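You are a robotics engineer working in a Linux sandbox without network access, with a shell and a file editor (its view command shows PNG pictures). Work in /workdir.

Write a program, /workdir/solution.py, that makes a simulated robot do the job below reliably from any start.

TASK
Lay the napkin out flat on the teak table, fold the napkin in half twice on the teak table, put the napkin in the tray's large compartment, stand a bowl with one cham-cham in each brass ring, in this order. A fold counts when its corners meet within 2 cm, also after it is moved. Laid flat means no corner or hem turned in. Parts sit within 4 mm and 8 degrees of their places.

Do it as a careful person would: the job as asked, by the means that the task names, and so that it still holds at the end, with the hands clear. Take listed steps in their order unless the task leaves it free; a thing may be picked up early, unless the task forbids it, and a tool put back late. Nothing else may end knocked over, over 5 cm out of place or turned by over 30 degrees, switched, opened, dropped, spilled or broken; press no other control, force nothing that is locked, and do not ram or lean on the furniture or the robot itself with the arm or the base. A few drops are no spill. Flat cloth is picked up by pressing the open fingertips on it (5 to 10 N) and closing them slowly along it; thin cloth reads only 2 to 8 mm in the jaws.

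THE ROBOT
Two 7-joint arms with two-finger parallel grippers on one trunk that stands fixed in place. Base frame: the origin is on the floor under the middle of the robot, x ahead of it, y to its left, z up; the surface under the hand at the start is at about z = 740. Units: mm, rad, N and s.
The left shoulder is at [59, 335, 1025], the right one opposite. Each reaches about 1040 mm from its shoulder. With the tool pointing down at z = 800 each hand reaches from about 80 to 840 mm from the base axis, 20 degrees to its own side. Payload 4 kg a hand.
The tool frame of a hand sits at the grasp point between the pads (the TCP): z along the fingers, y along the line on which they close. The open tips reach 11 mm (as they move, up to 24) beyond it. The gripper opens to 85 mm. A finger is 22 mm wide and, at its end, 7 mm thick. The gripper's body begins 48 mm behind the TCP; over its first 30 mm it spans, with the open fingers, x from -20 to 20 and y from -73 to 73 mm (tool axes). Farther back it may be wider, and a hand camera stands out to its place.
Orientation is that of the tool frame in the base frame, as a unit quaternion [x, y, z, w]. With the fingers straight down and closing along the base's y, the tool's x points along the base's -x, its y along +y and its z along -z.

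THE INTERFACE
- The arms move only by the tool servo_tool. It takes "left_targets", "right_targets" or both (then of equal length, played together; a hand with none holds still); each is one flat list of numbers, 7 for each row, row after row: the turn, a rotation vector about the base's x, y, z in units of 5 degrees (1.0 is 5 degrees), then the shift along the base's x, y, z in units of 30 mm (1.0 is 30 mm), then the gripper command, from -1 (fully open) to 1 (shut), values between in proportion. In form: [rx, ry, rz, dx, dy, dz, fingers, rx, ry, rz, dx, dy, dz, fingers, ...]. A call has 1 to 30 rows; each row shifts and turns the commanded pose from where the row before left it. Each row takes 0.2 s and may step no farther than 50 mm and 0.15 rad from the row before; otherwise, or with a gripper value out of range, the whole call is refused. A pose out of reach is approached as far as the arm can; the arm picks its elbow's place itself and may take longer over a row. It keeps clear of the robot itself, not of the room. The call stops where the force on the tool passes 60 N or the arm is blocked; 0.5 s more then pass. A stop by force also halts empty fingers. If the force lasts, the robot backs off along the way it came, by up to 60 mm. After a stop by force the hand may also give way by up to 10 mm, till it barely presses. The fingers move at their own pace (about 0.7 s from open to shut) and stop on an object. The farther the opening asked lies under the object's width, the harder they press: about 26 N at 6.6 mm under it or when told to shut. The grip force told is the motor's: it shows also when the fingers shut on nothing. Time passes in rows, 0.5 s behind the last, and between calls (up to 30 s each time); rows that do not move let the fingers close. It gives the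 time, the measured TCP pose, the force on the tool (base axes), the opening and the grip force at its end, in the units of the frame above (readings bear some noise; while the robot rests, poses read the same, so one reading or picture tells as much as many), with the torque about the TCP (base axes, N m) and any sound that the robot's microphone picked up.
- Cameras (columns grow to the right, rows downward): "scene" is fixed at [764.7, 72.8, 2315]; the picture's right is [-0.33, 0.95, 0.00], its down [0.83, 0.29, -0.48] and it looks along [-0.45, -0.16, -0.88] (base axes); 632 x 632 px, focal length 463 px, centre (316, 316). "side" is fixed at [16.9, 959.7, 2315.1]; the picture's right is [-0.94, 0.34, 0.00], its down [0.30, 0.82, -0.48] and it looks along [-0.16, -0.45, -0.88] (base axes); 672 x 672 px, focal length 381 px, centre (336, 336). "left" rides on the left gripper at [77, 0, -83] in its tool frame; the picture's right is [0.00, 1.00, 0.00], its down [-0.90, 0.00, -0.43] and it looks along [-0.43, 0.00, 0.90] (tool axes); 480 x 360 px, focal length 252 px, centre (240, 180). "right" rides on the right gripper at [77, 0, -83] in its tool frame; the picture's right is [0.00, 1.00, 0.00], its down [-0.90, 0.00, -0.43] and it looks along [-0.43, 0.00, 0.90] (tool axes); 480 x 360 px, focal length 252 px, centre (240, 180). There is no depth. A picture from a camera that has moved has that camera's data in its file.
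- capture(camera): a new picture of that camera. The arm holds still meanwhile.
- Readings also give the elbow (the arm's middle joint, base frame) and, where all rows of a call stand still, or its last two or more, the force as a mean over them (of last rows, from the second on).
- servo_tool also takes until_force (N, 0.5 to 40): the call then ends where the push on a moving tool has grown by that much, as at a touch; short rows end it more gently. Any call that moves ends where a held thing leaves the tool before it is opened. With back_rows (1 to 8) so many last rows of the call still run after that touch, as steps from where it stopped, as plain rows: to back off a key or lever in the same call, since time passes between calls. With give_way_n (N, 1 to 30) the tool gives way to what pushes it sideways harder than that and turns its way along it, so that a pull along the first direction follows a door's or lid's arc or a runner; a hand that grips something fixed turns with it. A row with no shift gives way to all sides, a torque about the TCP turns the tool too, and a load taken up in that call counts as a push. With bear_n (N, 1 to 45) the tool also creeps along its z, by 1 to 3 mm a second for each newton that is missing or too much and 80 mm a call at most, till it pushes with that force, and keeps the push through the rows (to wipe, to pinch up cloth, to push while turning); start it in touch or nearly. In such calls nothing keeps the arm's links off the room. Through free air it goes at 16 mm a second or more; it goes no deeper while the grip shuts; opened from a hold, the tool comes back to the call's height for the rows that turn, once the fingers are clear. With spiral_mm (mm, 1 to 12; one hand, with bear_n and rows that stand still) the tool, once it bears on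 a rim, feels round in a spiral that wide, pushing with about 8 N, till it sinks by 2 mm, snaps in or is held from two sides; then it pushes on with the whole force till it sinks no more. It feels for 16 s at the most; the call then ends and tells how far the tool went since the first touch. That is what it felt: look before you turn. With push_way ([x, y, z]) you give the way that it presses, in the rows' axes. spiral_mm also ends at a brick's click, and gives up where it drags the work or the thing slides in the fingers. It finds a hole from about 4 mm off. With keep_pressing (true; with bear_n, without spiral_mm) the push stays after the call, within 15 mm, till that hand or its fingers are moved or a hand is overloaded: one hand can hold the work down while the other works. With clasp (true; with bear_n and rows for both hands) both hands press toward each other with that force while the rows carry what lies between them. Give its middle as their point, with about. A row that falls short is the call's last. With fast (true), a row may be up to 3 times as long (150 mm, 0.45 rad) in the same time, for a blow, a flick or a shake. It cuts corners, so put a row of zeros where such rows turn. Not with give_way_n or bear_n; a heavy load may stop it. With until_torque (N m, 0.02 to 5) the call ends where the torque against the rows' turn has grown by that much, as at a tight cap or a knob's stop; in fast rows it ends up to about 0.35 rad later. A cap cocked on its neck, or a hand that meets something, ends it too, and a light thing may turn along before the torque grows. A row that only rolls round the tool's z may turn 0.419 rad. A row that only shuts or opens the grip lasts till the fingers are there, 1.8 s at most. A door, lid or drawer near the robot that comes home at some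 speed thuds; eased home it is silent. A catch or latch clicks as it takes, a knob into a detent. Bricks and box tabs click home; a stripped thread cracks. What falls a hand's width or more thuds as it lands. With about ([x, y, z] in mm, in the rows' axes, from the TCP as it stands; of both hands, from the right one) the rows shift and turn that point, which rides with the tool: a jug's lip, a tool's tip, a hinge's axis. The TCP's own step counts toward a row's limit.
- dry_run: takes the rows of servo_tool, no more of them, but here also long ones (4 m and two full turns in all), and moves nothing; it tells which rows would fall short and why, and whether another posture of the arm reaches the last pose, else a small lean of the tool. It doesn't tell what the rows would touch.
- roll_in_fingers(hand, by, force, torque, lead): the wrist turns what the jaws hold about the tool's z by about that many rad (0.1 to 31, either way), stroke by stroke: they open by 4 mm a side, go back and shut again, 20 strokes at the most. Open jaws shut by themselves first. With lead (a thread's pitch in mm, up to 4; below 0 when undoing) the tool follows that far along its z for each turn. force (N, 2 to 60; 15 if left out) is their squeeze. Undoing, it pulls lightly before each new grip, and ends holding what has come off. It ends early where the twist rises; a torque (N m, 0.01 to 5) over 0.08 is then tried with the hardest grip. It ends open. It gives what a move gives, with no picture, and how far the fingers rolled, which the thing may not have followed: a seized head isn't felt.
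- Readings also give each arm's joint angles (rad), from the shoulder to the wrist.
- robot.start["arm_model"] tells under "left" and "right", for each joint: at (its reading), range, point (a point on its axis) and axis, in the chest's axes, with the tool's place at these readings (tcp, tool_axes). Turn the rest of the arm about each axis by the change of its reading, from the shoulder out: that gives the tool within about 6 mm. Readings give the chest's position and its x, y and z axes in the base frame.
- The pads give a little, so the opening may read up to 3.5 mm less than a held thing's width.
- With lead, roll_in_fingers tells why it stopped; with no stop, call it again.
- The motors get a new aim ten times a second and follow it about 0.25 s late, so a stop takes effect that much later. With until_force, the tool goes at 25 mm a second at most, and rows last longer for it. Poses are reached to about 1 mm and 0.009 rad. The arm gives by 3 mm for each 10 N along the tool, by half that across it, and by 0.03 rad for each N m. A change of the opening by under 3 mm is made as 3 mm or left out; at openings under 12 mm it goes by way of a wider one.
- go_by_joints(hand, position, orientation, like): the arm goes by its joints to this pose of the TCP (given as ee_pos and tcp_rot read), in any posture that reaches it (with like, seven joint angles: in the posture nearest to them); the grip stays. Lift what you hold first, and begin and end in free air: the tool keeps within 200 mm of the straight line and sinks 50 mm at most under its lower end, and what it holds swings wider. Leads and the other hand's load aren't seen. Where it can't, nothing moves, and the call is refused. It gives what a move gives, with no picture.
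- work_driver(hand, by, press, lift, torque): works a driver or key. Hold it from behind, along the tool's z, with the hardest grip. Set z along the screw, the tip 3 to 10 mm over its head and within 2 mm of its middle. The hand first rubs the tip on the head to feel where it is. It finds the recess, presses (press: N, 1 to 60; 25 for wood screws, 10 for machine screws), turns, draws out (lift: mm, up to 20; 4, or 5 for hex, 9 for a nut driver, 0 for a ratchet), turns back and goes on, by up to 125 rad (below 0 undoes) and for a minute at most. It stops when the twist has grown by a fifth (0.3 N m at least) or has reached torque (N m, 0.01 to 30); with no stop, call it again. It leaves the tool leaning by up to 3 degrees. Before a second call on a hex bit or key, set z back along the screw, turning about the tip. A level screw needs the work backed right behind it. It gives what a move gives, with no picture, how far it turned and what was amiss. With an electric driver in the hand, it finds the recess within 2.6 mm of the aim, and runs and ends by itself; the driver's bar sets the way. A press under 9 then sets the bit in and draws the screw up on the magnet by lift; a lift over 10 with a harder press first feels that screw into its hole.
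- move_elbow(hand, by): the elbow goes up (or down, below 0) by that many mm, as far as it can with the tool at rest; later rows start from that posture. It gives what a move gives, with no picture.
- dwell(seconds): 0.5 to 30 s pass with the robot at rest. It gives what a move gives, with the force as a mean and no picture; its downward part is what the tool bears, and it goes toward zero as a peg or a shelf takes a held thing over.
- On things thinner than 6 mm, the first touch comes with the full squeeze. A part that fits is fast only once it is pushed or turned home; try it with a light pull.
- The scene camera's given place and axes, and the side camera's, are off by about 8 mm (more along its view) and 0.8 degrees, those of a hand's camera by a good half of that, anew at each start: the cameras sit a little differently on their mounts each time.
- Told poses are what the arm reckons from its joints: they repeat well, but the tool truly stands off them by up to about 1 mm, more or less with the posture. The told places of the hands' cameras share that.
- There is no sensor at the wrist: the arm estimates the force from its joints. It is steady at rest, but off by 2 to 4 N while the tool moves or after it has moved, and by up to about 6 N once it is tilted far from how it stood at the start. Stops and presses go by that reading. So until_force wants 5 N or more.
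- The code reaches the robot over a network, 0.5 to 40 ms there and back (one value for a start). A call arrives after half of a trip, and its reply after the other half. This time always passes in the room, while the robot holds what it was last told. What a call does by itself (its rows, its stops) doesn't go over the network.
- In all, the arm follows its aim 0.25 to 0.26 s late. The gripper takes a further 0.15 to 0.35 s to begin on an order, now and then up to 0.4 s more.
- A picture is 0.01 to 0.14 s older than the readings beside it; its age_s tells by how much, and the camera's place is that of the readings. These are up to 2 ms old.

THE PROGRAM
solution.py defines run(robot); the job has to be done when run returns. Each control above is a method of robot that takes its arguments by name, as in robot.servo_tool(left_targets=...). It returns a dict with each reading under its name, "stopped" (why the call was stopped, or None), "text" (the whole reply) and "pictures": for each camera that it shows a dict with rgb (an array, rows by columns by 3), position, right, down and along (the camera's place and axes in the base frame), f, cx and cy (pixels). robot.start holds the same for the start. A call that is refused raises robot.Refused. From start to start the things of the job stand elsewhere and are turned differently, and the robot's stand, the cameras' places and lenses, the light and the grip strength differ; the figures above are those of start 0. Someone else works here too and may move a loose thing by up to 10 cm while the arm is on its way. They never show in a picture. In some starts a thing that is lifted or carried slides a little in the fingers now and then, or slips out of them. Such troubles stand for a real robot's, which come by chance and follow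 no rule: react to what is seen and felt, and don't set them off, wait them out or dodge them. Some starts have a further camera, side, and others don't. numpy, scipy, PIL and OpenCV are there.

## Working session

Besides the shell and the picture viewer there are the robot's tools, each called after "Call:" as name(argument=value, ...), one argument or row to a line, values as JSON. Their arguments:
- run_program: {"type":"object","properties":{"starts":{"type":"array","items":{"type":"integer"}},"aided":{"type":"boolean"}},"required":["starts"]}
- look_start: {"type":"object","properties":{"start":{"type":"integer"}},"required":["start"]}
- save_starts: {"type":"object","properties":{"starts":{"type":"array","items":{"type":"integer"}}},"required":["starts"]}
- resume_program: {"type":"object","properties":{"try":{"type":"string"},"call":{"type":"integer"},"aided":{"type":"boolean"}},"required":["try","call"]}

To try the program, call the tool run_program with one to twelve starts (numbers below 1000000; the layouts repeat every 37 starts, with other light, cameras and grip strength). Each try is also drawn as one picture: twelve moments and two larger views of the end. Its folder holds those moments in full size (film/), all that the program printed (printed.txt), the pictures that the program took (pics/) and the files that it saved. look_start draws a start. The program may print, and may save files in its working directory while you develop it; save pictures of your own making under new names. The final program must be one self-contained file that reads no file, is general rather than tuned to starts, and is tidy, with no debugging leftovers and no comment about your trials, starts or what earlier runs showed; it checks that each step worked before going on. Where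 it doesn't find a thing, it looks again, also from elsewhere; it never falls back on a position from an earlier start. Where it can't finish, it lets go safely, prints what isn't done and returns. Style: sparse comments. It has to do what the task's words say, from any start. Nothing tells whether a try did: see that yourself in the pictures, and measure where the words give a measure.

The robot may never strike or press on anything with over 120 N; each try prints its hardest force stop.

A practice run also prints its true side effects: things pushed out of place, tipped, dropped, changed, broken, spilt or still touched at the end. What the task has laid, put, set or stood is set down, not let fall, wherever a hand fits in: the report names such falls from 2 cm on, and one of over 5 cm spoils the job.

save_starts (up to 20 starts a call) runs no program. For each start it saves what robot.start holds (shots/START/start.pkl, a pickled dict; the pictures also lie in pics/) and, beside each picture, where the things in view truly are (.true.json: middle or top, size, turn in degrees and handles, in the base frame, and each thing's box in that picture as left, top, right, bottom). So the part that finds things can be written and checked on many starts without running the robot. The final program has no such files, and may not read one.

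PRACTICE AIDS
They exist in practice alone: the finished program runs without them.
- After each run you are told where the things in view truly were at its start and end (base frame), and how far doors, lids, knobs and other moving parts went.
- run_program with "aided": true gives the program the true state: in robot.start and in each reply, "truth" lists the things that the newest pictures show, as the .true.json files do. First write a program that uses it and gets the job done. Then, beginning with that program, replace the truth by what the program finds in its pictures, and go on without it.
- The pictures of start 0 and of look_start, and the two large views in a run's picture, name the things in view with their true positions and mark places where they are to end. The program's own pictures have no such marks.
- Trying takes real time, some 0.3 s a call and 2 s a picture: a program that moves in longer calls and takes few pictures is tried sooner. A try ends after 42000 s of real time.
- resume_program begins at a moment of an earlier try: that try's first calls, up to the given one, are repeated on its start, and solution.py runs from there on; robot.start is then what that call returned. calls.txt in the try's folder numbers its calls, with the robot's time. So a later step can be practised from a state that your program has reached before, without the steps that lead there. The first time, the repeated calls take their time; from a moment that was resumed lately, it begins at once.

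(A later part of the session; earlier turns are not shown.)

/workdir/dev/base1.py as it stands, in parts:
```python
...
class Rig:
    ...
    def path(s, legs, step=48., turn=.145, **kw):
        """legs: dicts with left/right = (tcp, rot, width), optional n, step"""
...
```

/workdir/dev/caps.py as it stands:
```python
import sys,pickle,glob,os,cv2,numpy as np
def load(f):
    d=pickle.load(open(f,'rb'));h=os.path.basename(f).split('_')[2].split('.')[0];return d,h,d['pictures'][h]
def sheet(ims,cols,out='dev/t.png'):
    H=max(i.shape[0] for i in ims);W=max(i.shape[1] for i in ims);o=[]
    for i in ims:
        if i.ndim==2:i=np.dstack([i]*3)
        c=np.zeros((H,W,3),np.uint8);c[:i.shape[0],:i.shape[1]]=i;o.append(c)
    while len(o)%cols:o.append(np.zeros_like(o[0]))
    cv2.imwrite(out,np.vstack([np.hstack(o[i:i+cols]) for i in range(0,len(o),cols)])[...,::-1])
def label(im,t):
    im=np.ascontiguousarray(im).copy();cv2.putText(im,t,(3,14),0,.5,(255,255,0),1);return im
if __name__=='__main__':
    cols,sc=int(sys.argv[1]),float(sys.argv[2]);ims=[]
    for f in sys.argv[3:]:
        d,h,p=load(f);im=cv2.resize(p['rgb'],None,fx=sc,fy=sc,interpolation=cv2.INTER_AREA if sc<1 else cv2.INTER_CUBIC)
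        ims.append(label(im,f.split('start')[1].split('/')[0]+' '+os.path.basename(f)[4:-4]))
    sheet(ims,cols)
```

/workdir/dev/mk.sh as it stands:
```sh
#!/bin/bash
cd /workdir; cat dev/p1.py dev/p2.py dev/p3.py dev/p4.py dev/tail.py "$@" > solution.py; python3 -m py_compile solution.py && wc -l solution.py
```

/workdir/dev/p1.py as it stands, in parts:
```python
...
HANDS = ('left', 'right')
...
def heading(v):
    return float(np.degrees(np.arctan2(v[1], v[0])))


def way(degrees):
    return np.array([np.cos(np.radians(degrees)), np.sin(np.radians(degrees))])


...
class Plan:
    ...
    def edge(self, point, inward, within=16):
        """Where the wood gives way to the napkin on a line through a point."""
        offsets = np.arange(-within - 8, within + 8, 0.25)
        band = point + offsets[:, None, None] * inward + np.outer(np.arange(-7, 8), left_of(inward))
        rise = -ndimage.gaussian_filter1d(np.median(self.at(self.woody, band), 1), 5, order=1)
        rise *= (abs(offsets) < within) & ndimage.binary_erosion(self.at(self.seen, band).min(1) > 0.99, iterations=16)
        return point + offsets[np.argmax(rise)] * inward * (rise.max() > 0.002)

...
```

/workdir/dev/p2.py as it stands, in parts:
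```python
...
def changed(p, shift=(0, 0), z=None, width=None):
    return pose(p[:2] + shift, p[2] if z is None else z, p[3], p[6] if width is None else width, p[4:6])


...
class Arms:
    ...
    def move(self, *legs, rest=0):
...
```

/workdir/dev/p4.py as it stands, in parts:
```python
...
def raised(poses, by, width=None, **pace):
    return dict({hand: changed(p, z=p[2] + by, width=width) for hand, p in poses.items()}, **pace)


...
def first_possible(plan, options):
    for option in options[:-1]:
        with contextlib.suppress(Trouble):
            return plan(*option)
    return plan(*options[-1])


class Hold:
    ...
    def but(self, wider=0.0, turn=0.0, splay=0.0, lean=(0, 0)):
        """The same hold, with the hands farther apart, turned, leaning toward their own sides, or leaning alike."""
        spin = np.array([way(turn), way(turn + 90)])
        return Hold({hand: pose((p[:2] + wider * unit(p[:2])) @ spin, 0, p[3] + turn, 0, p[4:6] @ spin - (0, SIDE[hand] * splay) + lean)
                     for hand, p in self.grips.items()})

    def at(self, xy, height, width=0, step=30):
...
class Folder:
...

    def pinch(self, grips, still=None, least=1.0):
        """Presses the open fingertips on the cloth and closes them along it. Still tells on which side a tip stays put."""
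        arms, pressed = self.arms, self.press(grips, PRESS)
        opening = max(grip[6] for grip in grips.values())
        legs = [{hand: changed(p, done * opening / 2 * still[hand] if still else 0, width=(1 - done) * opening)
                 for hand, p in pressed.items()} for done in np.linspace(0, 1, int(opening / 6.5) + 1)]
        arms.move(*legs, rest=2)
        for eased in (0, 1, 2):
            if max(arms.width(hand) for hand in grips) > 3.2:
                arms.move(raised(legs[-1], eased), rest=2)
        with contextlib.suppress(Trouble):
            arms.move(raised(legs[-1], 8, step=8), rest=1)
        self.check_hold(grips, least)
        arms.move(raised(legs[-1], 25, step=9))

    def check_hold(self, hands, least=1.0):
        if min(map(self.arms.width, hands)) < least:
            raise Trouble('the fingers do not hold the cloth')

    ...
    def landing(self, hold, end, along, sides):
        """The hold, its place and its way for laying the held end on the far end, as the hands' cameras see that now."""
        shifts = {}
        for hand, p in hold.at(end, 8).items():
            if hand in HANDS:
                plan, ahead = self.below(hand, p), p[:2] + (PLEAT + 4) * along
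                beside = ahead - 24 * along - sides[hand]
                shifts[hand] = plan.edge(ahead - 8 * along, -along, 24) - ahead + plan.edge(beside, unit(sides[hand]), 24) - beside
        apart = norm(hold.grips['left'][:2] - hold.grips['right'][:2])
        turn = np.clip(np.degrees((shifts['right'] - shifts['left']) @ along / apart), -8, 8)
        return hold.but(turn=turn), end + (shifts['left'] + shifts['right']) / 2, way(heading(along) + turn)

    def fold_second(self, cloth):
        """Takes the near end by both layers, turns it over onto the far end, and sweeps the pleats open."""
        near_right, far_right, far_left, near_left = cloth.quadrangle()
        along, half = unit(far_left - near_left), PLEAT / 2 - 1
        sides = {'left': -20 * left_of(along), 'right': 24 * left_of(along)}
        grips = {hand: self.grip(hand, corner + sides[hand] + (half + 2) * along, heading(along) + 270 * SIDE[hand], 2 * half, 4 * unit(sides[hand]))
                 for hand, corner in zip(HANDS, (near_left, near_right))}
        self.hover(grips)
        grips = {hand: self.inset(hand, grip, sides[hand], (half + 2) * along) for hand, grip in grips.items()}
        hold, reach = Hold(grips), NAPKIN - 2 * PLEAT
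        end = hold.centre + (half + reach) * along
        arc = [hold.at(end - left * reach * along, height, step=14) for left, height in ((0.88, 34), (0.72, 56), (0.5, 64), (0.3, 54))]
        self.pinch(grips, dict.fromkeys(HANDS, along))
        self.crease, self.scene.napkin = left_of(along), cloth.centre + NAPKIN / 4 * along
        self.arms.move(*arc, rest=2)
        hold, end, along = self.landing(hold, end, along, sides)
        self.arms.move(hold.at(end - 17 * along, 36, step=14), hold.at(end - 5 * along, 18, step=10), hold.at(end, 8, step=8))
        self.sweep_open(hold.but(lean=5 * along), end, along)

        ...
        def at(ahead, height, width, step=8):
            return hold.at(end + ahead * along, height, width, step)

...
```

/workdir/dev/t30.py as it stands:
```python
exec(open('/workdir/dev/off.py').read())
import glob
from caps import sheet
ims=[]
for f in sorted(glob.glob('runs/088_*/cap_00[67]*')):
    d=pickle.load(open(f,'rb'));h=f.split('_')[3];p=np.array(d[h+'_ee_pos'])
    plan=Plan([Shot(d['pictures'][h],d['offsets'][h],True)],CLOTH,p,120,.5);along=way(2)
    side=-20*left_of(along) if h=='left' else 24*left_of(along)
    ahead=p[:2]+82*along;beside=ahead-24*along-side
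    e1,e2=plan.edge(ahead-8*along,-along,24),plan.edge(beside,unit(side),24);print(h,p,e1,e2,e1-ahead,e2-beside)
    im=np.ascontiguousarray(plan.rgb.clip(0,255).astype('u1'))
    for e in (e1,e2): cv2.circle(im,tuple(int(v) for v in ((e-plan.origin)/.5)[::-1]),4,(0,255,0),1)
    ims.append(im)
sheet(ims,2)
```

View /workdir/dev/t.png

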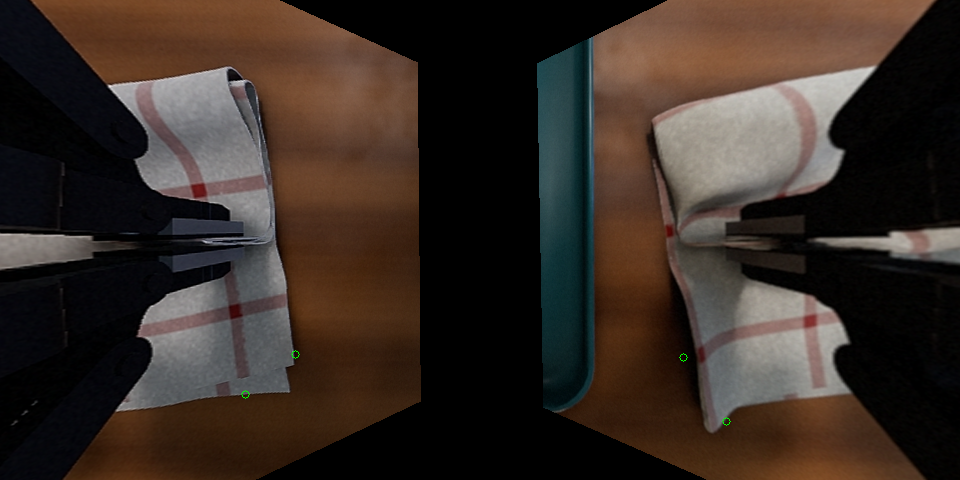

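```bash
cd /workdir; python3 - <<'E'
s=open('dev/p1.py').read()
s=s.replace("""        rise = -ndimage.gaussian_filter1d(np.median(self.at(self.woody, band), 1), 5, order=1)
""","""        pale = self.light / 2 - self.red / 2 - self.yellow
        rise = ndimage.gaussian_filter1d(np.median(self.at(pale, band), 1), 5, order=1)
""").replace("(rise.max() > 0.002)","(rise.max() > 0.004)")
open('dev/p1.py','w').write(s)
s=open('dev/p4.py').read()
s=s.replace("def pinch(self, grips, still=None, least=1.0):","def pinch(self, grips, still=None, least=1.0, slant=0):")
s=s.replace("""        with contextlib.suppress(Trouble):
            arms.move(raised(legs[-1], 8, step=8), rest=1)
        self.check_hold(grips, least)
        arms.move(raised(legs[-1], 25, step=9))""","""        lifts = [{hand: changed(p, by * slant, p[2] + by) for hand, p in legs[-1].items()} for by in (8, 25)]
        with contextlib.suppress(Trouble):
            arms.move(dict(lifts[0], step=9), rest=1)
        self.check_hold(grips, least)
        arms.move(dict(lifts[1], step=10))""")
s=s.replace("((0.88, 34), (0.72, 56), (0.5, 64), (0.3, 54))","((0.79, 38), (0.65, 56), (0.48, 64), (0.3, 54))")
s=s.replace("self.pinch(grips, dict.fromkeys(HANDS, along))","self.pinch(grips, dict.fromkeys(HANDS, along), slant=0.6 * along)")
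s=s.replace("""        turn = np.clip(np.degrees((shifts['right'] - shifts['left']) @ along / apart), -8, 8)
        return hold.but(turn=turn), end + (shifts['left'] + shifts['right']) / 2, way(heading(along) + turn)""","""        turn = np.clip(0.6 * np.degrees((shifts['right'] - shifts['left']) @ along / apart), -6, 6)
        turned = hold.but(turn=turn)
        return turned, end + shifts['left'] + (hold.grips['left'] - turned.grips['left'])[:2], way(heading(along) + turn)""")
open('dev/p4.py','w').write(s)
E
python3 dev/t30.py; python3 dev/t29.py 2>&1 | cut -c1-220 | sed -n '1p;5p;18,19p'; dev/mk.sh dev/x37.py
```

```text
left [604.6 -70.  773.6] [682.3 -67.3] [661.7 -42.7] [-4.2 -0.1] [-0.2  5.2]
right [ 612.9 -178.4  779.3] [ 703.1 -175.3] [ 671.4 -190.9] [8.2 0.3] [-0.3  9.5]
[483. -92.] f1 l12/0 g143|f2 l6/6 g128|al l0/0 g213|sm l12/12 g208|st l5/0 g136|sm2 l12/12 g217
[ 533. -242.] f1 l24/0 g126|f2 l23/23 g128|al l0/0 g224|sm l12/12 g210|st l5/0 g136|sm2 l12/12 g218
[683. 308.] f1 l26/13 g132|f2 l26/26 g128|al l0/0 g216|sm l12/12 g216|st l14/12 g133|sm2 l12/12 g201
[ 733. -142.] f1 l20/14 g135|f2 l30/30 g128|al l0/0 g220|sm l12/12 g207|st l5/0 g151|sm2 l12/12 g215
1618 solution.py
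```

Call:
run_program(
  starts=[740,742,743,744,746,747,750,753,761,762,763,770],
  aided=true,
)

```text
start 740: the program ran to its end; ended at 361 s after 195 calls; force stops 0; side effects: none; picture: runs/089_start740/film.png
truly, at the start (base frame, mm): napkin middle [503.0, -54.0, 763.0], its own corners [[580.0, -128.0, 741.0], [569.0, -22.0, 741.0], [517.0, 51.0, 741.0], [397.0, -136.0, 741.0]], 28% lying open; teak table top [633.0, -42.0, 740.0], turned 90.0 degrees; tray's large compartment top [584.0, -350.0, 744.0], turned 90.0 degrees; steel katori bowl middle [538.0, 360.0, 754.0], turned -87.0 degrees; coconut cham-cham middle [681.0, 274.0, 755.0], turned 168.0 degrees; steel katori bowl middle [400.0, 163.0, 754.0], turned -167.0 degrees; coconut cham-cham middle [670.0, 220.0, 755.0], turned 168.0 degrees; teal tray middle [533.0, -350.0, 749.0], turned -90.0 degrees; sweets plate middle [675.0, 247.0, 748.0], turned 78.0 degrees
truly, at the end (base frame, mm): napkin middle [591.0, -362.0, 748.0], its own corners [[522.0, -284.0, 745.0], [534.0, -299.0, 750.0], [515.0, -291.0, 745.0], [533.0, -286.0, 745.0]], 26% lying open; teak table top [633.0, -42.0, 740.0], turned 90.0 degrees; tray's large compartment top [584.0, -350.0, 744.0], turned 90.0 degrees; steel katori bowl middle [538.0, 360.0, 754.0], turned -87.0 degrees; coconut cham-cham middle [681.0, 274.0, 755.0], turned 168.0 degrees; steel katori bowl middle [400.0, 163.0, 754.0], turned -167.0 degrees; coconut cham-cham middle [670.0, 220.0, 755.0], turned 168.0 degrees; burner body middle [555.0, 675.0, 754.0], turned -90.0 degrees; large brass crown middle [555.0, 555.0, 747.0], turned -90.0 degrees
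Trying again: stopped in row 3 (left hand): the held thing left the tool; the commanded pose is now the measured one

start 742: the program ran to its end; ended at 271 s after 136 calls; force stops 0; side effects: none; picture: runs/089_start742/film.png
truly, at the start (base frame, mm): napkin middle [533.0, -121.0, 766.0], its own corners [[630.0, -144.0, 741.0], [563.0, -73.0, 741.0], [528.0, -31.0, 741.0], [452.0, -220.0, 741.0]], 25% lying open; teak table top [583.0, -142.0, 740.0], turned 90.0 degrees; tray's large compartment top [534.0, -450.0, 744.0], turned 90.0 degrees; steel katori bowl middle [398.0, 240.0, 754.0], turned 144.0 degrees; coconut cham-cham middle [613.0, 136.0, 755.0], turned 157.0 degrees; steel katori bowl middle [408.0, 67.0, 754.0], turned 107.0 degrees; coconut cham-cham middle [592.0, 86.0, 755.0], turned 157.0 degrees; teal tray middle [483.0, -450.0, 749.0], turned -90.0 degrees; sweets plate middle [602.0, 111.0, 748.0], turned 67.0 degrees
truly, at the end (base frame, mm): napkin middle [536.0, -464.0, 748.0], its own corners [[487.0, -385.0, 749.0], [461.0, -395.0, 746.0], [460.0, -389.0, 746.0], [466.0, -389.0, 750.0]], 25% lying open; teak table top [583.0, -142.0, 740.0], turned 90.0 degrees; tray's large compartment top [534.0, -450.0, 744.0], turned 90.0 degrees; steel katori bowl middle [398.0, 240.0, 754.0], turned 144.0 degrees; coconut cham-cham middle [613.0, 136.0, 755.0], turned 157.0 degrees; steel katori bowl middle [408.0, 67.0, 754.0], turned 107.0 degrees; coconut cham-cham middle [592.0, 86.0, 755.0], turned 157.0 degrees; burner body middle [505.0, 575.0, 754.0], turned -90.0 degrees; teal tray middle [483.0, -450.0, 749.0], turned -90.0 degrees; large brass crown middle [505.0, 455.0, 747.0], turned -90.0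 degrees; table stove middle [585.0, 760.0, 775.0], turned -90.0 degrees

start 743: the program ran to its end; ended at 271 s after 144 calls; force stops 0; side effects: none; picture: runs/089_start743/film.png
truly, at the start (base frame, mm): napkin middle [395.0, 90.0, 767.0], its own corners [[482.0, 33.0, 741.0], [439.0, 132.0, 742.0], [392.0, 205.0, 741.0], [290.0, 13.0, 741.0]], 26% lying open; teak table top [483.0, 8.0, 740.0], turned 90.0 degrees; tray's large compartment top [434.0, -300.0, 744.0], turned 90.0 degrees; steel katori bowl middle [268.0, 447.0, 754.0], turned 66.0 degrees; coconut cham-cham middle [456.0, 315.0, 755.0], turned -176.0 degrees; steel katori bowl middle [279.0, 324.0, 754.0], turned 40.0 degrees; coconut cham-cham middle [460.0, 260.0, 755.0], turned -176.0 degrees; sweets plate middle [458.0, 287.0, 748.0], turned 94.0 degrees; teal tray middle [383.0, -300.0, 749.0], turned -90.0 degrees; chrome bezel middle [515.0, 572.0, 743.0], turned -90.0 degrees; large brass crown middle [405.0, 605.0, 747.0], turned -90.0 degrees; stove knob middle [605.0, 575.0, 751.0], turned -55.0 degrees
truly, at the end (base frame, mm): napkin middle [440.0, -33.0, 744.0], its own corners [[343.0, -78.0, 741.0], [349.0, -84.0, 741.0], [408.0, -95.0, 745.0], [405.0, -85.0, 745.0]], 25% lying open; teak table top [483.0, 8.0, 740.0], turned 90.0 degrees; steel katori bowl middle [268.0, 447.0, 754.0], turned 66.0 degrees; coconut cham-cham middle [456.0, 315.0, 755.0], turned -176.0 degrees; steel katori bowl middle [279.0, 324.0, 754.0], turned 40.0 degrees; coconut cham-cham middle [460.0, 260.0, 755.0], turned -176.0 degrees; large brass crown middle [405.0, 605.0, 747.0], turned -90.0 degrees; burner body middle [405.0, 725.0, 754.0], turned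 -90.0 degrees; chrome bezel middle [515.0, 572.0, 743.0], turned -90.0 degrees; blue spill dish middle [552.0, 700.0, 747.0], turned -90.0 degrees; stove knob middle [605.0, 575.0, 751.0], turned -55.0 degrees; table stove middle [485.0, 910.0, 775.0], turned -90.0 degrees; teal tray middle [383.0, -300.0, 749.0], turned -90.0 degrees
Trying again: the fingers do not hold the cloth
Trying again: the fingers do not hold the cloth
Trying again: the fingers do not hold the cloth
Trying again: the napkin does not lie as it should
Trying again: enough
Trying again: enough
Trying again: enough
Not done: the napkin is not folded twice and in the tray

start 744: the program ran to its end; ended at 282 s after 154 calls; force stops 0; side effects: none; picture: runs/089_start744/film.png
truly, at the start (base frame, mm): napkin middle [547.0, -13.0, 762.0], its own corners [[648.0, -47.0, 741.0], [593.0, 39.0, 741.0], [534.0, 83.0, 744.0], [469.0, -113.0, 741.0]], 24% lying open; teak table top [583.0, -42.0, 740.0], turned 90.0 degrees; tray's large compartment top [534.0, -350.0, 744.0], turned 90.0 degrees; steel katori bowl middle [407.0, 364.0, 754.0], turned -136.0 degrees; coconut cham-cham middle [624.0, 197.0, 755.0], turned 152.0 degrees; steel katori bowl middle [366.0, 187.0, 754.0], turned -142.0 degrees; coconut cham-cham middle [598.0, 149.0, 755.0], turned 152.0 degrees; sweets plate middle [611.0, 173.0, 748.0], turned 62.0 degrees; teal tray middle [483.0, -350.0, 749.0], turned -90.0 degrees; chrome bezel middle [615.0, 522.0, 743.0], turned -90.0 degrees; large brass crown middle [505.0, 555.0, 747.0], turned -90.0 degrees; stove knob middle [705.0, 525.0, 751.0], turned -55.0 degrees
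truly, at the end (base frame, mm): napkin middle [525.0, -351.0, 748.0], its own corners [[441.0, -277.0, 745.0], [442.0, -279.0, 746.0], [438.0, -278.0, 746.0], [494.0, -396.0, 756.0]], 27% lying open; teak table top [583.0, -42.0, 740.0], turned 90.0 degrees; tray's large compartment top [534.0, -351.0, 744.0], turned 90.0 degrees; steel katori bowl middle [407.0, 364.0, 754.0], turned -136.0 degrees; coconut cham-cham middle [624.0, 197.0, 755.0], turned 152.0 degrees; steel katori bowl middle [366.0, 187.0, 754.0], turned -142.0 degrees; coconut cham-cham middle [598.0, 149.0, 755.0], turned 152.0 degrees; burner body middle [505.0, 675.0, 754.0], turned -90.0 degrees; large brass crown middle [505.0, 555.0, 747.0], turned -90.0 degrees; teal tray middle [483.0, -351.0, 749.0], turned -90.0 degrees; chrome bezel middle [615.0, 522.0, 743.0], turned -90.0 degrees
Trying again: the fingers do not hold the cloth
Trying again: the fingers do not hold the cloth

start 746: the program ran to its end; ended at 226 s after 114 calls; force stops 0; side effects: none; picture: runs/089_start746/film.png
truly, at the start (base frame, mm): napkin middle [579.0, -140.0, 762.0], its own corners [[669.0, -194.0, 741.0], [622.0, -101.0, 741.0], [579.0, -38.0, 741.0], [483.0, -230.0, 741.0]], 28% lying open; teak table top [633.0, -142.0, 740.0], turned 90.0 degrees; tray's large compartment top [584.0, -450.0, 744.0], turned 90.0 degrees; steel katori bowl middle [438.0, 217.0, 754.0], turned 112.0 degrees; coconut cham-cham middle [629.0, 178.0, 755.0], turned 150.0 degrees; steel katori bowl middle [406.0, 80.0, 754.0], turned -24.0 degrees; coconut cham-cham middle [601.0, 130.0, 755.0], turned 150.0 degrees; teal tray middle [533.0, -450.0, 749.0], turned -90.0 degrees; sweets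 plate middle [615.0, 154.0, 748.0], turned 60.0 degrees
truly, at the end (base frame, mm): napkin middle [582.0, -453.0, 747.0], its own corners [[527.0, -362.0, 745.0], [524.0, -371.0, 745.0], [527.0, -359.0, 745.0], [524.0, -377.0, 747.0]], 26% lying open; teak table top [633.0, -142.0, 740.0], turned 90.0 degrees; tray's large compartment top [584.0, -450.0, 744.0], turned 90.0 degrees; steel katori bowl middle [438.0, 217.0, 754.0], turned 112.0 degrees; coconut cham-cham middle [629.0, 178.0, 755.0], turned 150.0 degrees; steel katori bowl middle [406.0, 80.0, 754.0], turned -24.0 degrees; coconut cham-cham middle [601.0, 130.0, 755.0], turned 150.0 degrees; burner body middle [555.0, 575.0, 754.0], turned -90.0 degrees; teal tray middle [533.0, -450.0, 749.0], turned -90.0 degrees; large brass crown middle [555.0, 455.0, 747.0], turned -90.0 degrees; table stove middle [635.0, 760.0, 775.0], turned -90.0 degrees

start 747: the program ran to its end; ended at 243 s after 130 calls; force stops 0; side effects: none; picture: runs/089_start747/film.png
truly, at the start (base frame, mm): napkin middle [377.0, -29.0, 766.0], its own corners [[459.0, -96.0, 741.0], [426.0, 4.0, 741.0], [397.0, 89.0, 746.0], [271.0, -101.0, 741.0]], 27% lying open; teak table top [483.0, 8.0, 740.0], turned 90.0 degrees; tray's large compartment top [434.0, -300.0, 744.0], turned 90.0 degrees; steel katori bowl middle [255.0, 422.0, 754.0], turned -137.0 degrees; coconut cham-cham middle [427.0, 290.0, 755.0], turned 157.0 degrees; steel katori bowl middle [242.0, 170.0, 754.0], turned 152.0 degrees; coconut cham-cham middle [405.0, 239.0, 755.0], turned 157.0 degrees; sweets plate middle [416.0, 265.0, 748.0], turned 67.0 degrees; teal tray middle [383.0, -300.0, 749.0], turned -90.0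 degrees
truly, at the end (base frame, mm): napkin middle [440.0, -314.0, 748.0], its own corners [[366.0, -256.0, 745.0], [368.0, -259.0, 746.0], [359.0, -259.0, 751.0], [373.0, -230.0, 745.0]], 27% lying open; teak table top [483.0, 8.0, 740.0], turned 90.0 degrees; tray's large compartment top [434.0, -300.0, 744.0], turned 90.0 degrees; steel katori bowl middle [255.0, 422.0, 754.0], turned -137.0 degrees; coconut cham-cham middle [427.0, 290.0, 755.0], turned 157.0 degrees; steel katori bowl middle [355.0, 382.0, 754.0], turned 153.0 degrees; coconut cham-cham middle [405.0, 239.0, 755.0], turned 157.0 degrees; large brass crown middle [405.0, 605.0, 747.0], turned -90.0 degrees; burner body middle [405.0, 725.0, 754.0], turned -90.0 degrees; chrome bezel middle [515.0, 572.0, 743.0], turned -90.0 degrees; blue spill dish middle [552.0, 700.0, 747.0], turned -90.0 degrees; stove knob middle [605.0, 575.0, 751.0], turned -55.0 degrees; table stove middle [485.0, 910.0, 775.0], turned -90.0 degrees; teal tray middle [383.0, -300.0, 749.0], turned -90.0 degrees

start 750: the program ran to its end; ended at 275 s after 140 calls; force stops 0; side effects: none; picture: runs/089_start750/film.png
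truly, at the start (base frame, mm): napkin middle [405.0, -20.0, 762.0], its own corners [[484.0, -97.0, 741.0], [465.0, 8.0, 741.0], [429.0, 71.0, 746.0], [280.0, -63.0, 741.0]], 28% lying open; teak table top [533.0, -42.0, 740.0], turned 90.0 degrees; tray's large compartment top [484.0, -350.0, 744.0], turned 90.0 degrees; steel katori bowl middle [297.0, 329.0, 754.0], turned 173.0 degrees; coconut cham-cham middle [468.0, 271.0, 755.0], turned -164.0 degrees; steel katori bowl middle [323.0, 211.0, 754.0], turned -163.0 degrees; coconut cham-cham middle [484.0, 218.0, 755.0], turned -164.0 degrees; sweets plate middle [476.0, 245.0, 748.0], turned 106.0 degrees; teal tray middle [433.0, -350.0, 749.0], turned -90.0 degrees; chrome bezel middle [565.0, 522.0, 743.0], turned -90.0 degrees; large brass crown middle [455.0, 555.0, 747.0], turned -90.0 degrees
truly, at the end (base frame, mm): napkin middle [481.0, -332.0, 748.0], its own corners [[416.0, -317.0, 749.0], [433.0, -248.0, 744.0], [431.0, -249.0, 745.0], [435.0, -243.0, 773.0]], 25% lying open; teak table top [533.0, -42.0, 740.0], turned 90.0 degrees; tray's large compartment top [484.0, -350.0, 744.0], turned 90.0 degrees; steel katori bowl middle [297.0, 329.0, 754.0], turned 173.0 degrees; coconut cham-cham middle [468.0, 271.0, 755.0], turned -164.0 degrees; steel katori bowl middle [323.0, 211.0, 754.0], turned -163.0 degrees; coconut cham-cham middle [484.0, 218.0, 755.0], turned -164.0 degrees; burner body middle [455.0, 675.0, 754.0], turned -90.0 degrees; large brass crown middle [455.0, 555.0, 747.0], turned -90.0 degrees; chrome bezel middle [565.0, 522.0, 743.0], turned -90.0 degrees; teal tray middle [433.0, -350.0, 749.0], turned -90.0 degrees; blue spill dish middle [602.0, 650.0, 747.0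], turned -90.0 degrees; table stove middle [535.0, 860.0, 775.0], turned -90.0 degrees

start 753: the program ran to its end; ended at 198 s after 97 calls; force stops 0; side effects: none; picture: runs/089_start753/film.png
truly, at the start (base frame, mm): napkin middle [624.0, 314.0, 763.0], its own corners [[704.0, 241.0, 741.0], [688.0, 343.0, 740.0], [637.0, 405.0, 741.0], [510.0, 240.0, 741.0]], 30% lying open; teak table top [683.0, 308.0, 740.0], turned 90.0 degrees; tray's large compartment top [634.0, 0.0, 744.0], turned 90.0 degrees; steel katori bowl middle [487.0, 676.0, 754.0], turned 100.0 degrees; coconut cham-cham middle [716.0, 561.0, 755.0], turned -155.0 degrees; steel katori bowl middle [477.0, 558.0, 754.0], turned 179.0 degrees; coconut cham-cham middle [739.0, 511.0, 755.0], turned -155.0 degrees; teal tray middle [583.0, 0.0, 749.0], turned -90.0 degrees; sweets plate middle [727.0, 536.0, 748.0], turned 115.0 degrees; large brass crown middle [605.0, 905.0, 747.0], turned -90.0 degrees
truly, at the end (base frame, mm): napkin middle [630.0, -5.0, 748.0], its own corners [[563.0, 64.0, 745.0], [556.0, 55.0, 745.0], [548.0, 85.0, 752.0], [567.0, -2.0, 756.0]], 27% lying open; teak table top [683.0, 308.0, 740.0], turned 90.0 degrees; tray's large compartment top [634.0, 0.0, 744.0], turned 90.0 degrees; steel katori bowl middle [487.0, 676.0, 754.0], turned 100.0 degrees; coconut cham-cham middle [716.0, 561.0, 755.0], turned -155.0 degrees; steel katori bowl middle [477.0, 558.0, 754.0], turned 179.0 degrees; coconut cham-cham middle [739.0, 511.0, 755.0], turned -155.0 degrees
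Trying again: the napkin does not lie as it should
Trying again: enough
Trying again: enough
Trying again: enough
Not done: the napkin is not folded twice and in the tray

start 761: the program ran to its end; ended at 181 s after 88 calls; force stops 0; side effects: none; picture: runs/089_start761/film.png
truly, at the start (base frame, mm): napkin middle [410.0, -228.0, 764.0], its own corners [[496.0, -292.0, 741.0], [470.0, -189.0, 741.0], [443.0, -129.0, 741.0], [284.0, -282.0, 741.0]], 26% lying open; teak table top [533.0, -242.0, 740.0], turned 90.0 degrees; tray's large compartment top [484.0, -550.0, 744.0], turned 90.0 degrees; steel katori bowl middle [335.0, 143.0, 754.0], turned 150.0 degrees; coconut cham-cham middle [548.0, 109.0, 755.0], turned 150.0 degrees; steel katori bowl middle [364.0, -7.0, 754.0], turned -150.0 degrees; coconut cham-cham middle [521.0, 61.0, 755.0], turned 150.0 degrees; teal tray middle [433.0, -550.0, 749.0], turned -90.0 degrees; sweets plate middle [535.0, 85.0, 748.0], turned 60.0 degrees; chrome bezel middle [565.0, 322.0, 743.0], turned -90.0 degrees; stove knob middle [655.0, 325.0, 751.0], turned -55.0 degrees
truly, at the end (base frame, mm): napkin middle [475.0, -316.0, 742.0], its own corners [[308.0, -253.0, 741.0], [618.0, -255.0, 754.0], [627.0, -238.0, 757.0], [321.0, -237.0, 741.0]], 50% lying open; teak table top [533.0, -242.0, 740.0], turned 90.0 degrees; tray's large compartment top [484.0, -550.0, 744.0], turned 90.0 degrees; steel katori bowl middle [335.0, 143.0, 754.0], turned 150.0 degrees; coconut cham-cham middle [548.0, 109.0, 755.0], turned 150.0 degrees; steel katori bowl middle [364.0, -7.0, 754.0], turned -150.0 degrees; coconut cham-cham middle [521.0, 61.0, 755.0], turned 150.0 degrees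; teal tray middle [433.0, -550.0, 749.0], turned -90.0 degrees; table stove middle [535.0, 660.0, 775.0], turned -90.0 degrees; burner body middle [455.0, 475.0, 754.0], turned -90.0 degrees; large brass crown middle [455.0, 355.0, 747.0], turned -90.0 degrees
Trying again: the napkin does not lie as it should
Trying again: enough
Trying again: enough
Trying again: enough
Not done: the napkin is not folded twice and in the tray

start 762: the program ran to its end; ended at 246 s after 122 calls; force stops 0; side effects: none; picture: runs/089_start762/film.png
truly, at the start (base frame, mm): napkin middle [686.0, -104.0, 767.0], its own corners [[774.0, -157.0, 741.0], [722.0, -62.0, 740.0], [677.0, -6.0, 741.0], [586.0, -186.0, 748.0]], 24% lying open; tray's large compartment top [684.0, -450.0, 744.0], turned 90.0 degrees; steel katori bowl middle [515.0, 267.0, 754.0], turned -65.0 degrees; coconut cham-cham middle [675.0, 169.0, 755.0], turned -162.0 degrees; steel katori bowl middle [504.0, 80.0, 754.0], turned 83.0 degrees; coconut cham-cham middle [692.0, 117.0, 755.0], turned -162.0 degrees; teal tray middle [633.0, -450.0, 749.0], turned -90.0 degrees; sweets plate middle [684.0, 143.0, 748.0], turned 108.0 degrees
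truly, at the end (base frame, mm): napkin middle [705.0, -462.0, 749.0], its own corners [[619.0, -447.0, 747.0], [663.0, -360.0, 746.0], [653.0, -365.0, 745.0], [663.0, -444.0, 756.0]], 25% lying open; teak table top [733.0, -142.0, 740.0], turned 90.0 degrees; tray's large compartment top [684.0, -450.0, 744.0], turned 90.0 degrees; steel katori bowl middle [515.0, 267.0, 754.0], turned -65.0 degrees; coconut cham-cham middle [675.0, 169.0, 755.0], turned -162.0 degrees; steel katori bowl middle [504.0, 80.0, 754.0], turned 83.0 degrees; coconut cham-cham middle [692.0, 117.0, 755.0], turned -162.0 degrees
Trying again: the napkin does not lie as it should
Trying again: enough
Trying again: enough
Trying again: enough
Not done: the napkin is not folded twice and in the tray

start 763: the program ran to its end; ended at 463 s after 226 calls; force stops 0; side effects: none; picture: runs/089_start763/film.png
truly, at the start (base frame, mm): napkin middle [549.0, 280.0, 767.0], its own corners [[641.0, 223.0, 741.0], [595.0, 318.0, 741.0], [543.0, 412.0, 741.0], [447.0, 202.0, 741.0]], 29% lying open; teak table top [683.0, 208.0, 740.0], turned 90.0 degrees; tray's large compartment top [634.0, -100.0, 744.0], turned 90.0 degrees; steel katori bowl middle [483.0, 599.0, 754.0], turned 121.0 degrees; coconut cham-cham middle [676.0, 520.0, 755.0], turned 166.0 degrees; steel katori bowl middle [458.0, 464.0, 754.0], turned -112.0 degrees; coconut cham-cham middle [663.0, 467.0, 755.0], turned 166.0 degrees; sweets plate middle [670.0, 493.0, 748.0], turned 76.0 degrees; teal tray middle [583.0, -100.0, 749.0], turned -90.0 degrees; large brass crown middle [605.0, 805.0, 747.0], turned -90.0 degrees; chrome bezel middle [715.0, 772.0, 743.0], turned -90.0 degrees
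truly, at the end (base frame, mm): napkin middle [595.0, 195.0, 741.0], its own corners [[759.0, 45.0, 741.0], [728.0, 332.0, 741.0], [437.0, 343.0, 741.0], [446.0, 31.0, 741.0]], 98% lying open; teak table top [683.0, 208.0, 740.0], turned 90.0 degrees; tray's large compartment top [634.0, -100.0, 744.0], turned 90.0 degrees; steel katori bowl middle [483.0, 599.0, 754.0], turned 121.0 degrees; coconut cham-cham middle [676.0, 520.0, 755.0], turned 166.0 degrees; steel katori bowl middle [458.0, 464.0, 754.0], turned -112.0 degrees; coconut cham-cham middle [663.0, 467.0, 755.0], turned 166.0 degrees
Trying again: enough
Trying again: enough
Trying again: enough
Trying again: enough
Not done: the napkin is not folded twice and in the tray

start 770: the program ran to its end; ended at 123 s after 61 calls; force stops 0; side effects: none; picture: runs/089_start770/film.png
truly, at the start (base frame, mm): napkin middle [558.0, -102.0, 766.0], its own corners [[633.0, -180.0, 741.0], [635.0, -70.0, 741.0], [579.0, -7.0, 741.0], [438.0, -149.0, 741.0]], 27% lying open; teak table top [683.0, -92.0, 740.0], turned 90.0 degrees; tray's large compartment top [634.0, -400.0, 744.0], turned 90.0 degrees; steel katori bowl middle [554.0, 305.0, 754.0], turned 81.0 degrees; coconut cham-cham middle [672.0, 129.0, 755.0], turned -147.0 degrees; steel katori bowl middle [478.0, 102.0, 754.0], turned 159.0 degrees; coconut cham-cham middle [702.0, 83.0, 755.0], turned -147.0 degrees; sweets plate middle [687.0, 106.0, 748.0], turned 123.0 degrees; teal tray middle [583.0, -400.0, 749.0], turned -90.0 degrees
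truly, at the end (base frame, mm): napkin middle [574.0, -171.0, 742.0], its own corners [[735.0, -96.0, 741.0], [721.0, -94.0, 743.0], [408.0, -103.0, 742.0], [419.0, -106.0, 741.0]], 50% lying open; teak table top [683.0, -92.0, 740.0], turned 90.0 degrees; tray's large compartment top [634.0, -401.0, 744.0], turned 91.0 degrees; steel katori bowl middle [554.0, 305.0, 754.0], turned 81.0 degrees; coconut cham-cham middle [671.0, 149.0, 755.0], turned -146.0 degrees; steel katori bowl middle [478.0, 102.0, 754.0], turned 159.0 degrees; coconut cham-cham middle [702.0, 104.0, 755.0], turned -146.0 degrees; burner body middle [605.0, 625.0, 754.0], turned -90.0 degrees; large brass crown middle [605.0, 505.0, 747.0], turned -90.0 degrees
Trying again: the napkin does not lie as it should
Trying again: enough
Trying again: enough
Trying again: enough
Not done: the napkin is not folded twice and in the tray
```

```bash
cd /workdir; for r in runs/089_*; do echo "== $r"; grep -E "STAGE|RESULT|TROUBLE|Error" $r/log.txt | cut -c1-170 | sed 's/RESULT //;s/STAGE //;s/\. */ /g'; done
```

```text
== runs/089_start740
strip near top-bottom [3 8 0 ] far [ 4 13 0 ] len 316 316 rect [158 327 ] skew -3 C [691 -45 741 ]
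 aim [ 2 4 -2 2] 2 6 x [-143 -129 0 -2 ] y [-12 2 0 -13 ] z [26 54 1 1 ] C [685 -44 741 ] w [2 8, 2 8]
 placed x [-120 -90 0 -2 ] y [-13 2 0 -12 ] z [9 8 1 1 ] C [692 -48 741 ] w [2 8, 2 8]
second short [9 2 ] rect [166 170 ] max 56 u [  6 -1 1 -11 ] v [-22 -19 19 14 ] z [39 25 1 1 ] head 112
align short [ 2 35 ] rect [154 173 ] max 52 u [ 3 -3 3 -9 ] v [-19 -23 23 20 ] z [31 21 1 1 ] head 168
smooth short [ 3 25 ] rect [157 173 ] max 47 u [  7 -1 1 -11 ] v [ -9 -19 19 17 ] z [31 28 1 1 ] head 157
smooth short [3 0 ] rect [162 170 ] max 17 u [ 7 -3 3 -9 ] v [ 7 -4 4 1 ] z [ 5 11 1 1 ] head 155
 stow held [3 2]
 TROUBLE stopped in row 3 (left hand): the held thing left the tool; the commanded pose is now the measured one
stow short [1 0 ] rect [169 171 ] max 21 u [10 -6 6 -6 ] v [ 7 -6 6 3 ] z [1 5 1 1 ] head 155
 stow held [3 2]
stow short [3 6 ] rect [159 175 ] max 21 u [13 -6 6 -5 ] v [ 0 -7 7 6 ] z [ 5 10 5 5 ] head 179
== runs/089_start742
strip near top-bottom [13 17 0 ] far [ 9 4 -2 ] len 309 314 rect [162 327 ] skew 2 C [ 639 -129 741 ]
 aim [-15 5 -18 9] 3 0 x [-144 -132 0 -8 ] y [-11 9 0 -1 ] z [49 55 1 4 ] C [ 635 -148 741 ] w [2 2, 3 3]
 placed x [-112 -100 0 -9 ] y [-32 -11 0 0 ] z [5 8 1 4 ] C [ 630 -146 741 ] w [2 2, 3 3]
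second short [33 0 ] rect [157 166 ] max 38 u [-31 -4 4 3 ] v [ 7 -0 0 -9 ] z [6 7 1 3 ] head 118
align short [34 0 ] rect [154 171 ] max 39 u [-31 -4 4 4 ] v [ 7 0 -0 -9 ] z [6 7 1 3 ] head 180
 stow held [3 0]
stow short [17 1 ] rect [152 170 ] max 28 u [-24 -3 3 2 ] v [ 4 0 -0 -6 ] z [ 9 10 6 6 ] head 179
== runs/089_start743
strip near top-bottom [-7 10 0 ] far [-9 6 0 ] len 314 316 rect [161 323 ] skew 2 C [621 16 741 ]
 aim [ 0 7 -5 8] -1 3 x [-130 -131 0 9 ] y [-22 -8 0 -6 ] z [43 44 1 1 ] C [617 14 741 ] w [3 1, 3 6]
 placed x [-94 -93 0 9 ] y [-19 -6 0 -6 ] z [4 4 1 1 ] C [624 9 741 ] w [3 1, 3 6]
second short [ 0 44 ] rect [148 167 ] max 75 u [-28 -33 33 42 ] v [17 4 -4 3 ] z [4 4 1 1 ] head 47
align short [ 0 37 ] rect [149 164 ] max 72 u [-27 -32 32 40 ] v [15 3 -3 3 ] z [5 4 1 1 ] head 178
smooth short [12 28 ] rect [149 168 ] max 69 u [-23 -30 30 38 ] v [16 6 -6 -2 ] z [5 4 1 1 ] head 169
smooth short [12 28 ] rect [148 169 ] max 69 u [-23 -30 30 38 ] v [16 6 -6 -2 ] z [5 4 1 1 ] head 160
  TROUBLE the fingers do not hold the cloth
 TROUBLE the fingers do not hold the cloth
stow short [14 29 ] rect [147 170 ] max 69 u [-23 -30 30 38 ] v [16 6 -6 -2 ] z [4 4 1 1 ] head 159
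  TROUBLE the fingers do not hold the cloth
 TROUBLE the fingers do not hold the cloth
stow short [19 27 ] rect [149 170 ] max 67 u [-24 -30 30 37 ] v [14 5 -5 -3 ] z [5 5 1 1 ] head 160
  TROUBLE the fingers do not hold the cloth
 TROUBLE the fingers do not hold the cloth
stow short [18 28 ] rect [150 170 ] max 67 u [-23 -30 30 37 ] v [13 5 -5 -2 ] z [5 5 1 1 ] head 160
== runs/089_start744
strip near top-bottom [-1 13 0 ] far [-3 1 2 ] len 313 316 rect [154 326 ] skew 1 C [630 -35 743 ]
 aim [ 7 2 -0 ] 1 7 x [-145 -138 0 4 ] y [-29 -8 0 -1 ] z [38 45 3 1 ] C [634 -35 743 ] w [10 9, 3 2]
 placed x [-100 -90 0 4 ] y [-27 -6 0 -1 ] z [4 4 3 1 ] C [634 -35 743 ] w [10 9, 3 2]
second short [0 0 ] rect [158 162 ] max 100 u [-36 2 -2 -2 ] v [-91 1 -1 2 ] z [11 1 1 1 ] head 108
align short [0 0 ] rect [158 165 ] max 105 u [-36 2 -2 -2 ] v [-96 1 -1 2 ] z [17 1 1 1 ] head 178
  TROUBLE the fingers do not hold the cloth
 TROUBLE the fingers do not hold the cloth
stow short [0 0 ] rect [156 163 ] max 108 u [-38 2 -2 -2 ] v [-99 1 -1 2 ] z [13 1 1 1 ] head 179
  TROUBLE the fingers do not hold the cloth
 TROUBLE the fingers do not hold the cloth
stow short [0 0 ] rect [156 163 ] max 109 u [-39 2 -2 -3 ] v [-100 1 -1 2 ] z [13 1 1 1 ] head 180
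 stow held [2 0]
stow short [2 0 ] rect [166 170 ] max 131 u [-32 2 -2 -1 ] v [-125 1 -1 1 ] z [16 6 6 5 ] head -170
== runs/089_start746
strip near top-bottom [-6 2 1 ] far [-10 1 0 ] len 313 317 rect [158 330 ] skew 2 C [ 677 -148 741 ]
 aim [ 7 6 -1 7] -0 5 x [-128 -129 0 9 ] y [-6 -3 0 -2 ] z [54 54 1 1 ] C [ 678 -148 741 ] w [3 5, 3 1]
 placed x [-69 -70 0 9 ] y [-10 -7 0 -1 ] z [11 10 1 1 ] C [ 675 -145 741 ] w [3 5, 3 1]
second short [2 0 ] rect [164 166 ] max 122 u [-48 -1 1 -1 ] v [-103 10 -10 0 ] z [4 1 1 1 ] head 106
align short [0 0 ] rect [164 165 ] max 118 u [-42 -1 1 -0 ] v [-101 9 -9 1 ] z [4 1 1 1 ] head 178
 stow held [2 8]
stow short [ 7 18 ] rect [165 167 ] max 25 u [-0 -1 1 -1 ] v [-19 6 -6 3 ] z [8 5 5 5 ] head 177
smooth short [ 6 19 ] rect [164 166 ] max 23 u [-1 -0 0 -1 ] v [-17 6 -6 3 ] z [7 5 5 5 ] head 174
smooth short [ 9 14 ] rect [165 166 ] max 18 u [-1 -0 0 -1 ] v [-12 6 -6 3 ] z [7 5 5 5 ] head 167
== runs/089_start747
strip near top-bottom [-4 14 0 ] far [-7 -1 1 ] len 313 316 rect [159 326 ] skew 1 C [623 12 742 ]
 aim [-23 1 -21 4] 3 9 x [-171 -120 0 6 ] y [-47 16 0 0 ] z [ 6 54 2 1 ] C [616 -9 742 ] w [3 3, 3 3]
 placed x [-154 -98 0 6 ] y [-59 -7 0 2 ] z [10 8 2 1 ] C [612 -8 742 ] w [3 3, 3 3]
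second short [23 26 ] rect [161 163 ] max 46 u [-21 2 -2 -1 ] v [-7 -5 5 11 ] z [38 20 2 1 ] head 105
align short [15 21 ] rect [163 171 ] max 33 u [-3 3 -3 -3 ] v [-19 -3 3 9 ] z [19 18 2 1 ] head -179
smooth short [17 30 ] rect [167 170 ] max 26 u [ 0 4 -4 -3 ] v [-18 -0 0 6 ] z [ 9 12 2 1 ] head 167
smooth short [18 28 ] rect [164 170 ] max 13 u [ 1 3 -3 -2 ] v [-4 0 -0 5 ] z [9 6 2 1 ] head 152
 stow held [2 9]
stow short [5 0 ] rect [168 173 ] max 33 u [-10 4 -4 -3 ] v [29 0 -0 3 ] z [ 5 11 6 5 ] head -179
== runs/089_start750
strip near top-bottom [16 15 0 ] far [11 3 4 ] len 308 314 rect [159 330 ] skew 1 C [630 -28 745 ]
 aim [13 2 -1 6] 1 2 x [-144 -134 0 -10 ] y [-25 -8 0 -4 ] z [28 56 5 1 ] C [626 -25 745 ] w [2 9, 2 9]
 placed x [-105 -82 0 -10 ] y [-27 -7 0 -5 ] z [15 9 3 1 ] C [631 -27 743 ] w [2 9, 2 9]
second short [0 0 ] rect [153 165 ] max 85 u [-11 2 -2 -4 ] v [-57 -27 27 16 ] z [5 7 1 1 ] head 126
align short [14 23 ] rect [146 169 ] max 85 u [-12 2 -2 -4 ] v [-57 -27 27 16 ] z [5 7 1 1 ] head 179
smooth short [14 24 ] rect [160 165 ] max 89 u [-11 1 -1 -2 ] v [-84 3 -3 -14 ] z [ 5 24 1 1 ] head 177
smooth short [14 25 ] rect [161 165 ] max 88 u [-10 0 -0 -2 ] v [-83 2 -2 -14 ] z [ 5 23 1 1 ] head 176
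 stow held [3 1]
stow short [ 8 30 ] rect [155 166 ] max 89 u [-7 1 -1 -6 ] v [-88 0 -0 -7 ] z [ 9 18 5 5 ] head 176
smooth short [12 24 ] rect [155 166 ] max 86 u [-9 1 -1 -5 ] v [-85 0 -0 -8 ] z [ 9 18 5 5 ] head 168
smooth short [12 19 ] rect [153 167 ] max 80 u [-5 -1 1 -1 ] v [-73 3 -3 -2 ] z [ 9 33 5 4 ] head 163
== runs/089_start753
strip near top-bottom [-7 12 0 ] far [-10 8 0 ] len 314 317 rect [157 330 ] skew -1 C [727 306 741 ]
 aim [0 2 2 4] -6 0 x [-129 -121 0 11 ] y [-28 -6 0 -6 ] z [43 55 1 1 ] C [720 315 741 ] w [3 1, 3 1]
 placed x [-86 -69 0 11 ] y [-26 -2 0 -5 ] z [7 9 1 1 ] C [721 312 741 ] w [3 1, 3 1]
second short [0 0 ] rect [159 177 ] max 70 u [-24 5 -5 -11 ] v [-58 5 -5 5 ] z [22 18 1 1 ] head 87
align short [12 0 ] rect [167 168 ] max 67 u [-18 5 -5 -11 ] v [-56 6 -6 4 ] z [12 20 1 1 ] head 179
 stow held [2 1]
stow short [0 0 ] rect [167 185 ] max 89 u [-15 4 -4 -11 ] v [-72 15 -15 -6 ] z [16 12 5 5 ] head -180
== runs/089_start761
strip near top-bottom [13 16 0 ] far [ 9 17 3 ] len 306 310 rect [157 332 ] skew 0 C [ 627 -238 757 ]
== runs/089_start762
strip near top-bottom [ -6 -33 0 ] far [-5 14 -1 ] len 314 316 rect [166 321 ] skew -5 C [ 784 -146 741 ]
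 aim [ 0 3 -0 9] -1 8 x [-130 -154 0 7 ] y [  5 -42 0 -9 ] z [41 32 1 2 ] C [ 784 -149 741 ] w [2 5, 2 9]
 placed x [ -87 -114 0 7 ] y [ -1 -49 0 -10 ] z [ 2 10 1 2 ] C [ 784 -147 741 ] w [2 5, 2 9]
second short [0 4 ] rect [157 171 ] max 85 u [ 22 -18 18 7 ] v [-28 -38 38 44 ] z [4 6 1 2 ] head 109
align short [0 4 ] rect [154 171 ] max 84 u [ 21 -18 18 7 ] v [-35 -36 36 43 ] z [ 4 14 1 2 ] head 179
 stow held [2 2]
stow short [0 5 ] rect [158 179 ] max 97 u [ 23 -18 18 10 ] v [-53 -36 36 44 ] z [ 7 16 5 6 ] head 161
== runs/089_start763
== runs/089_start770
strip near top-bottom [-11 3 1 ] far [-14 2 2 ] len 313 316 rect [154 332 ] skew 2 C [721 -94 743 ]
```

```bash
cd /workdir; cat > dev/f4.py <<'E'
import sys,glob,pickle,cv2,numpy as np,re
sys.path.insert(0,'/workdir/dev')
from caps import sheet,label
# f4.py cols size regex glob [half]: first look after that step in each run
cols,size,what=int(sys.argv[1]),int(sys.argv[2]),sys.argv[3];ims=[];h=int(sys.argv[5]) if len(sys.argv)>5 else 120
for r in sorted(glob.glob(sys.argv[4])):
    for f in sorted(glob.glob(r+'/cloth_*.pkl')):
        d=pickle.load(open(f,'rb'))
        if not re.search(what,d['after']): continue
        im=d['rgb'].astype('f');im=np.ascontiguousarray((255*np.clip(im/np.percentile(im,99),0,1)**.9).astype('u1'))
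        lo,hi=d['outline'].min(0),d['outline'].max(0);c=(lo+hi)/2-d['origin'];k=size/(2*h)
        im=cv2.warpAffine(im,np.array([[k,0,size/2-k*c[1]],[0,k,size/2-k*c[0]]]),(size,size),flags=cv2.INTER_CUBIC)
        px=lambda p:tuple(int(round(v)) for v in ((np.array(p[:2])-d['origin']-c)*k+size/2)[::-1])
        if d['truth']:
            for i,p in enumerate(d['truth'][0]['own_corners']): cv2.circle(im,px(p),3,[(255,0,0),(0,200,0),(0,0,255),(255,0,255)][i],-1)
        ims.append(label(im,f.split('start')[1][:3]));break
sheet(ims,cols)
E
python3 dev/f4.py 5 270 fold_second 'runs/089_*' 130; grep -A14 "STAGE aim" runs/089_start743/log.txt | cut -c1-190
```

```text
 STAGE aim [ 0.7 -5.8] -1.3 x [-130. -131.    0.    9.] y [-22.  -8.   0.  -6.] z [43. 44.  1.  1.] C [617.  14. 741.] w [3.1, 3.6]
 #71 servo 124.8 l [543.1  -3.4 774.2] F[ 0.9 -1.   0.4] w3.1/13.0 r [ 551.5 -122.1  774.7] F[-0.4  1.1  2.8] w3.6/9.8  
 STAGE placed x [-94. -93.   0.   9.] y [-19.  -6.   0.  -6.] z [4. 4. 1. 1.] C [624.   9. 741.] w [3.1, 3.6]
 #73 servo 129.4 l [627.7  -2.1 822.8] F[ 1.1 -0.1 -1.9] w23.9/0.1 r [ 635.9 -121.1  823. ] F[ 0.2 -0.1  0.2] w23.7/0.1  
 #74 servo 134.3 l [635.7  -1.  817.2] F[ 1.8 -1.4 -0.2] w0.0/23.0 r [ 643.4 -120.5  816.6] F[ 0.4 -0.1  0.8] w0.0/24.5  
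> look_at_napkin
 #75 servo 135.3 l [635.6  -1.5 864.7] F[ 2.  -1.4 -0.5] w0.0/22.7 r [ 643.9 -120.5  864.5] F[-0.7 -0.4  0.3] w0.0/24.3  
 #76 servo 140.8 l [549.5  99.8 985.9] F[ 3.7 -1.  -1.7] w84.8/0.1 r [ 550.2 -213.7  986. ] F[-0.5 -0.7  1.2] w84.8/0.0  
 #77 cap_018_left_look_at_napkin.pkl
 #78 cap_019_right_look_at_napkin.pkl
= cloth [623.8 -78.1] area 0.246 True flat False rect [147.8 166.6] quad [[514, -77], [636, -186], [732, -79], [615, 30]] [([637, -185], 0.89, -0.19), ([711, -108], 0.27, 0.14), ([730, -74],
= TRUE [[620, 24, 741], [609, 22, 741], [570, -32, 744], [583, -37, 744]] 0.24 775.0 meet [11, 67, 14, 71, 75, 65]
RESULT second short [ 0. 44.] rect [148. 167.] max 75 u [-28. -33.  33.  42.] v [17.  4. -4.  3.] z [4. 4. 1. 1.] head 47
> align
 #79 servo 147.2 l [ 299.   619.2 1042.1] F[ 2.6 -2.1 -0.5] w84.8/0.0 r [624.6 -77.9 855.7] F[ 1.3 -0.2  0.9] w70.7/0.1  
```

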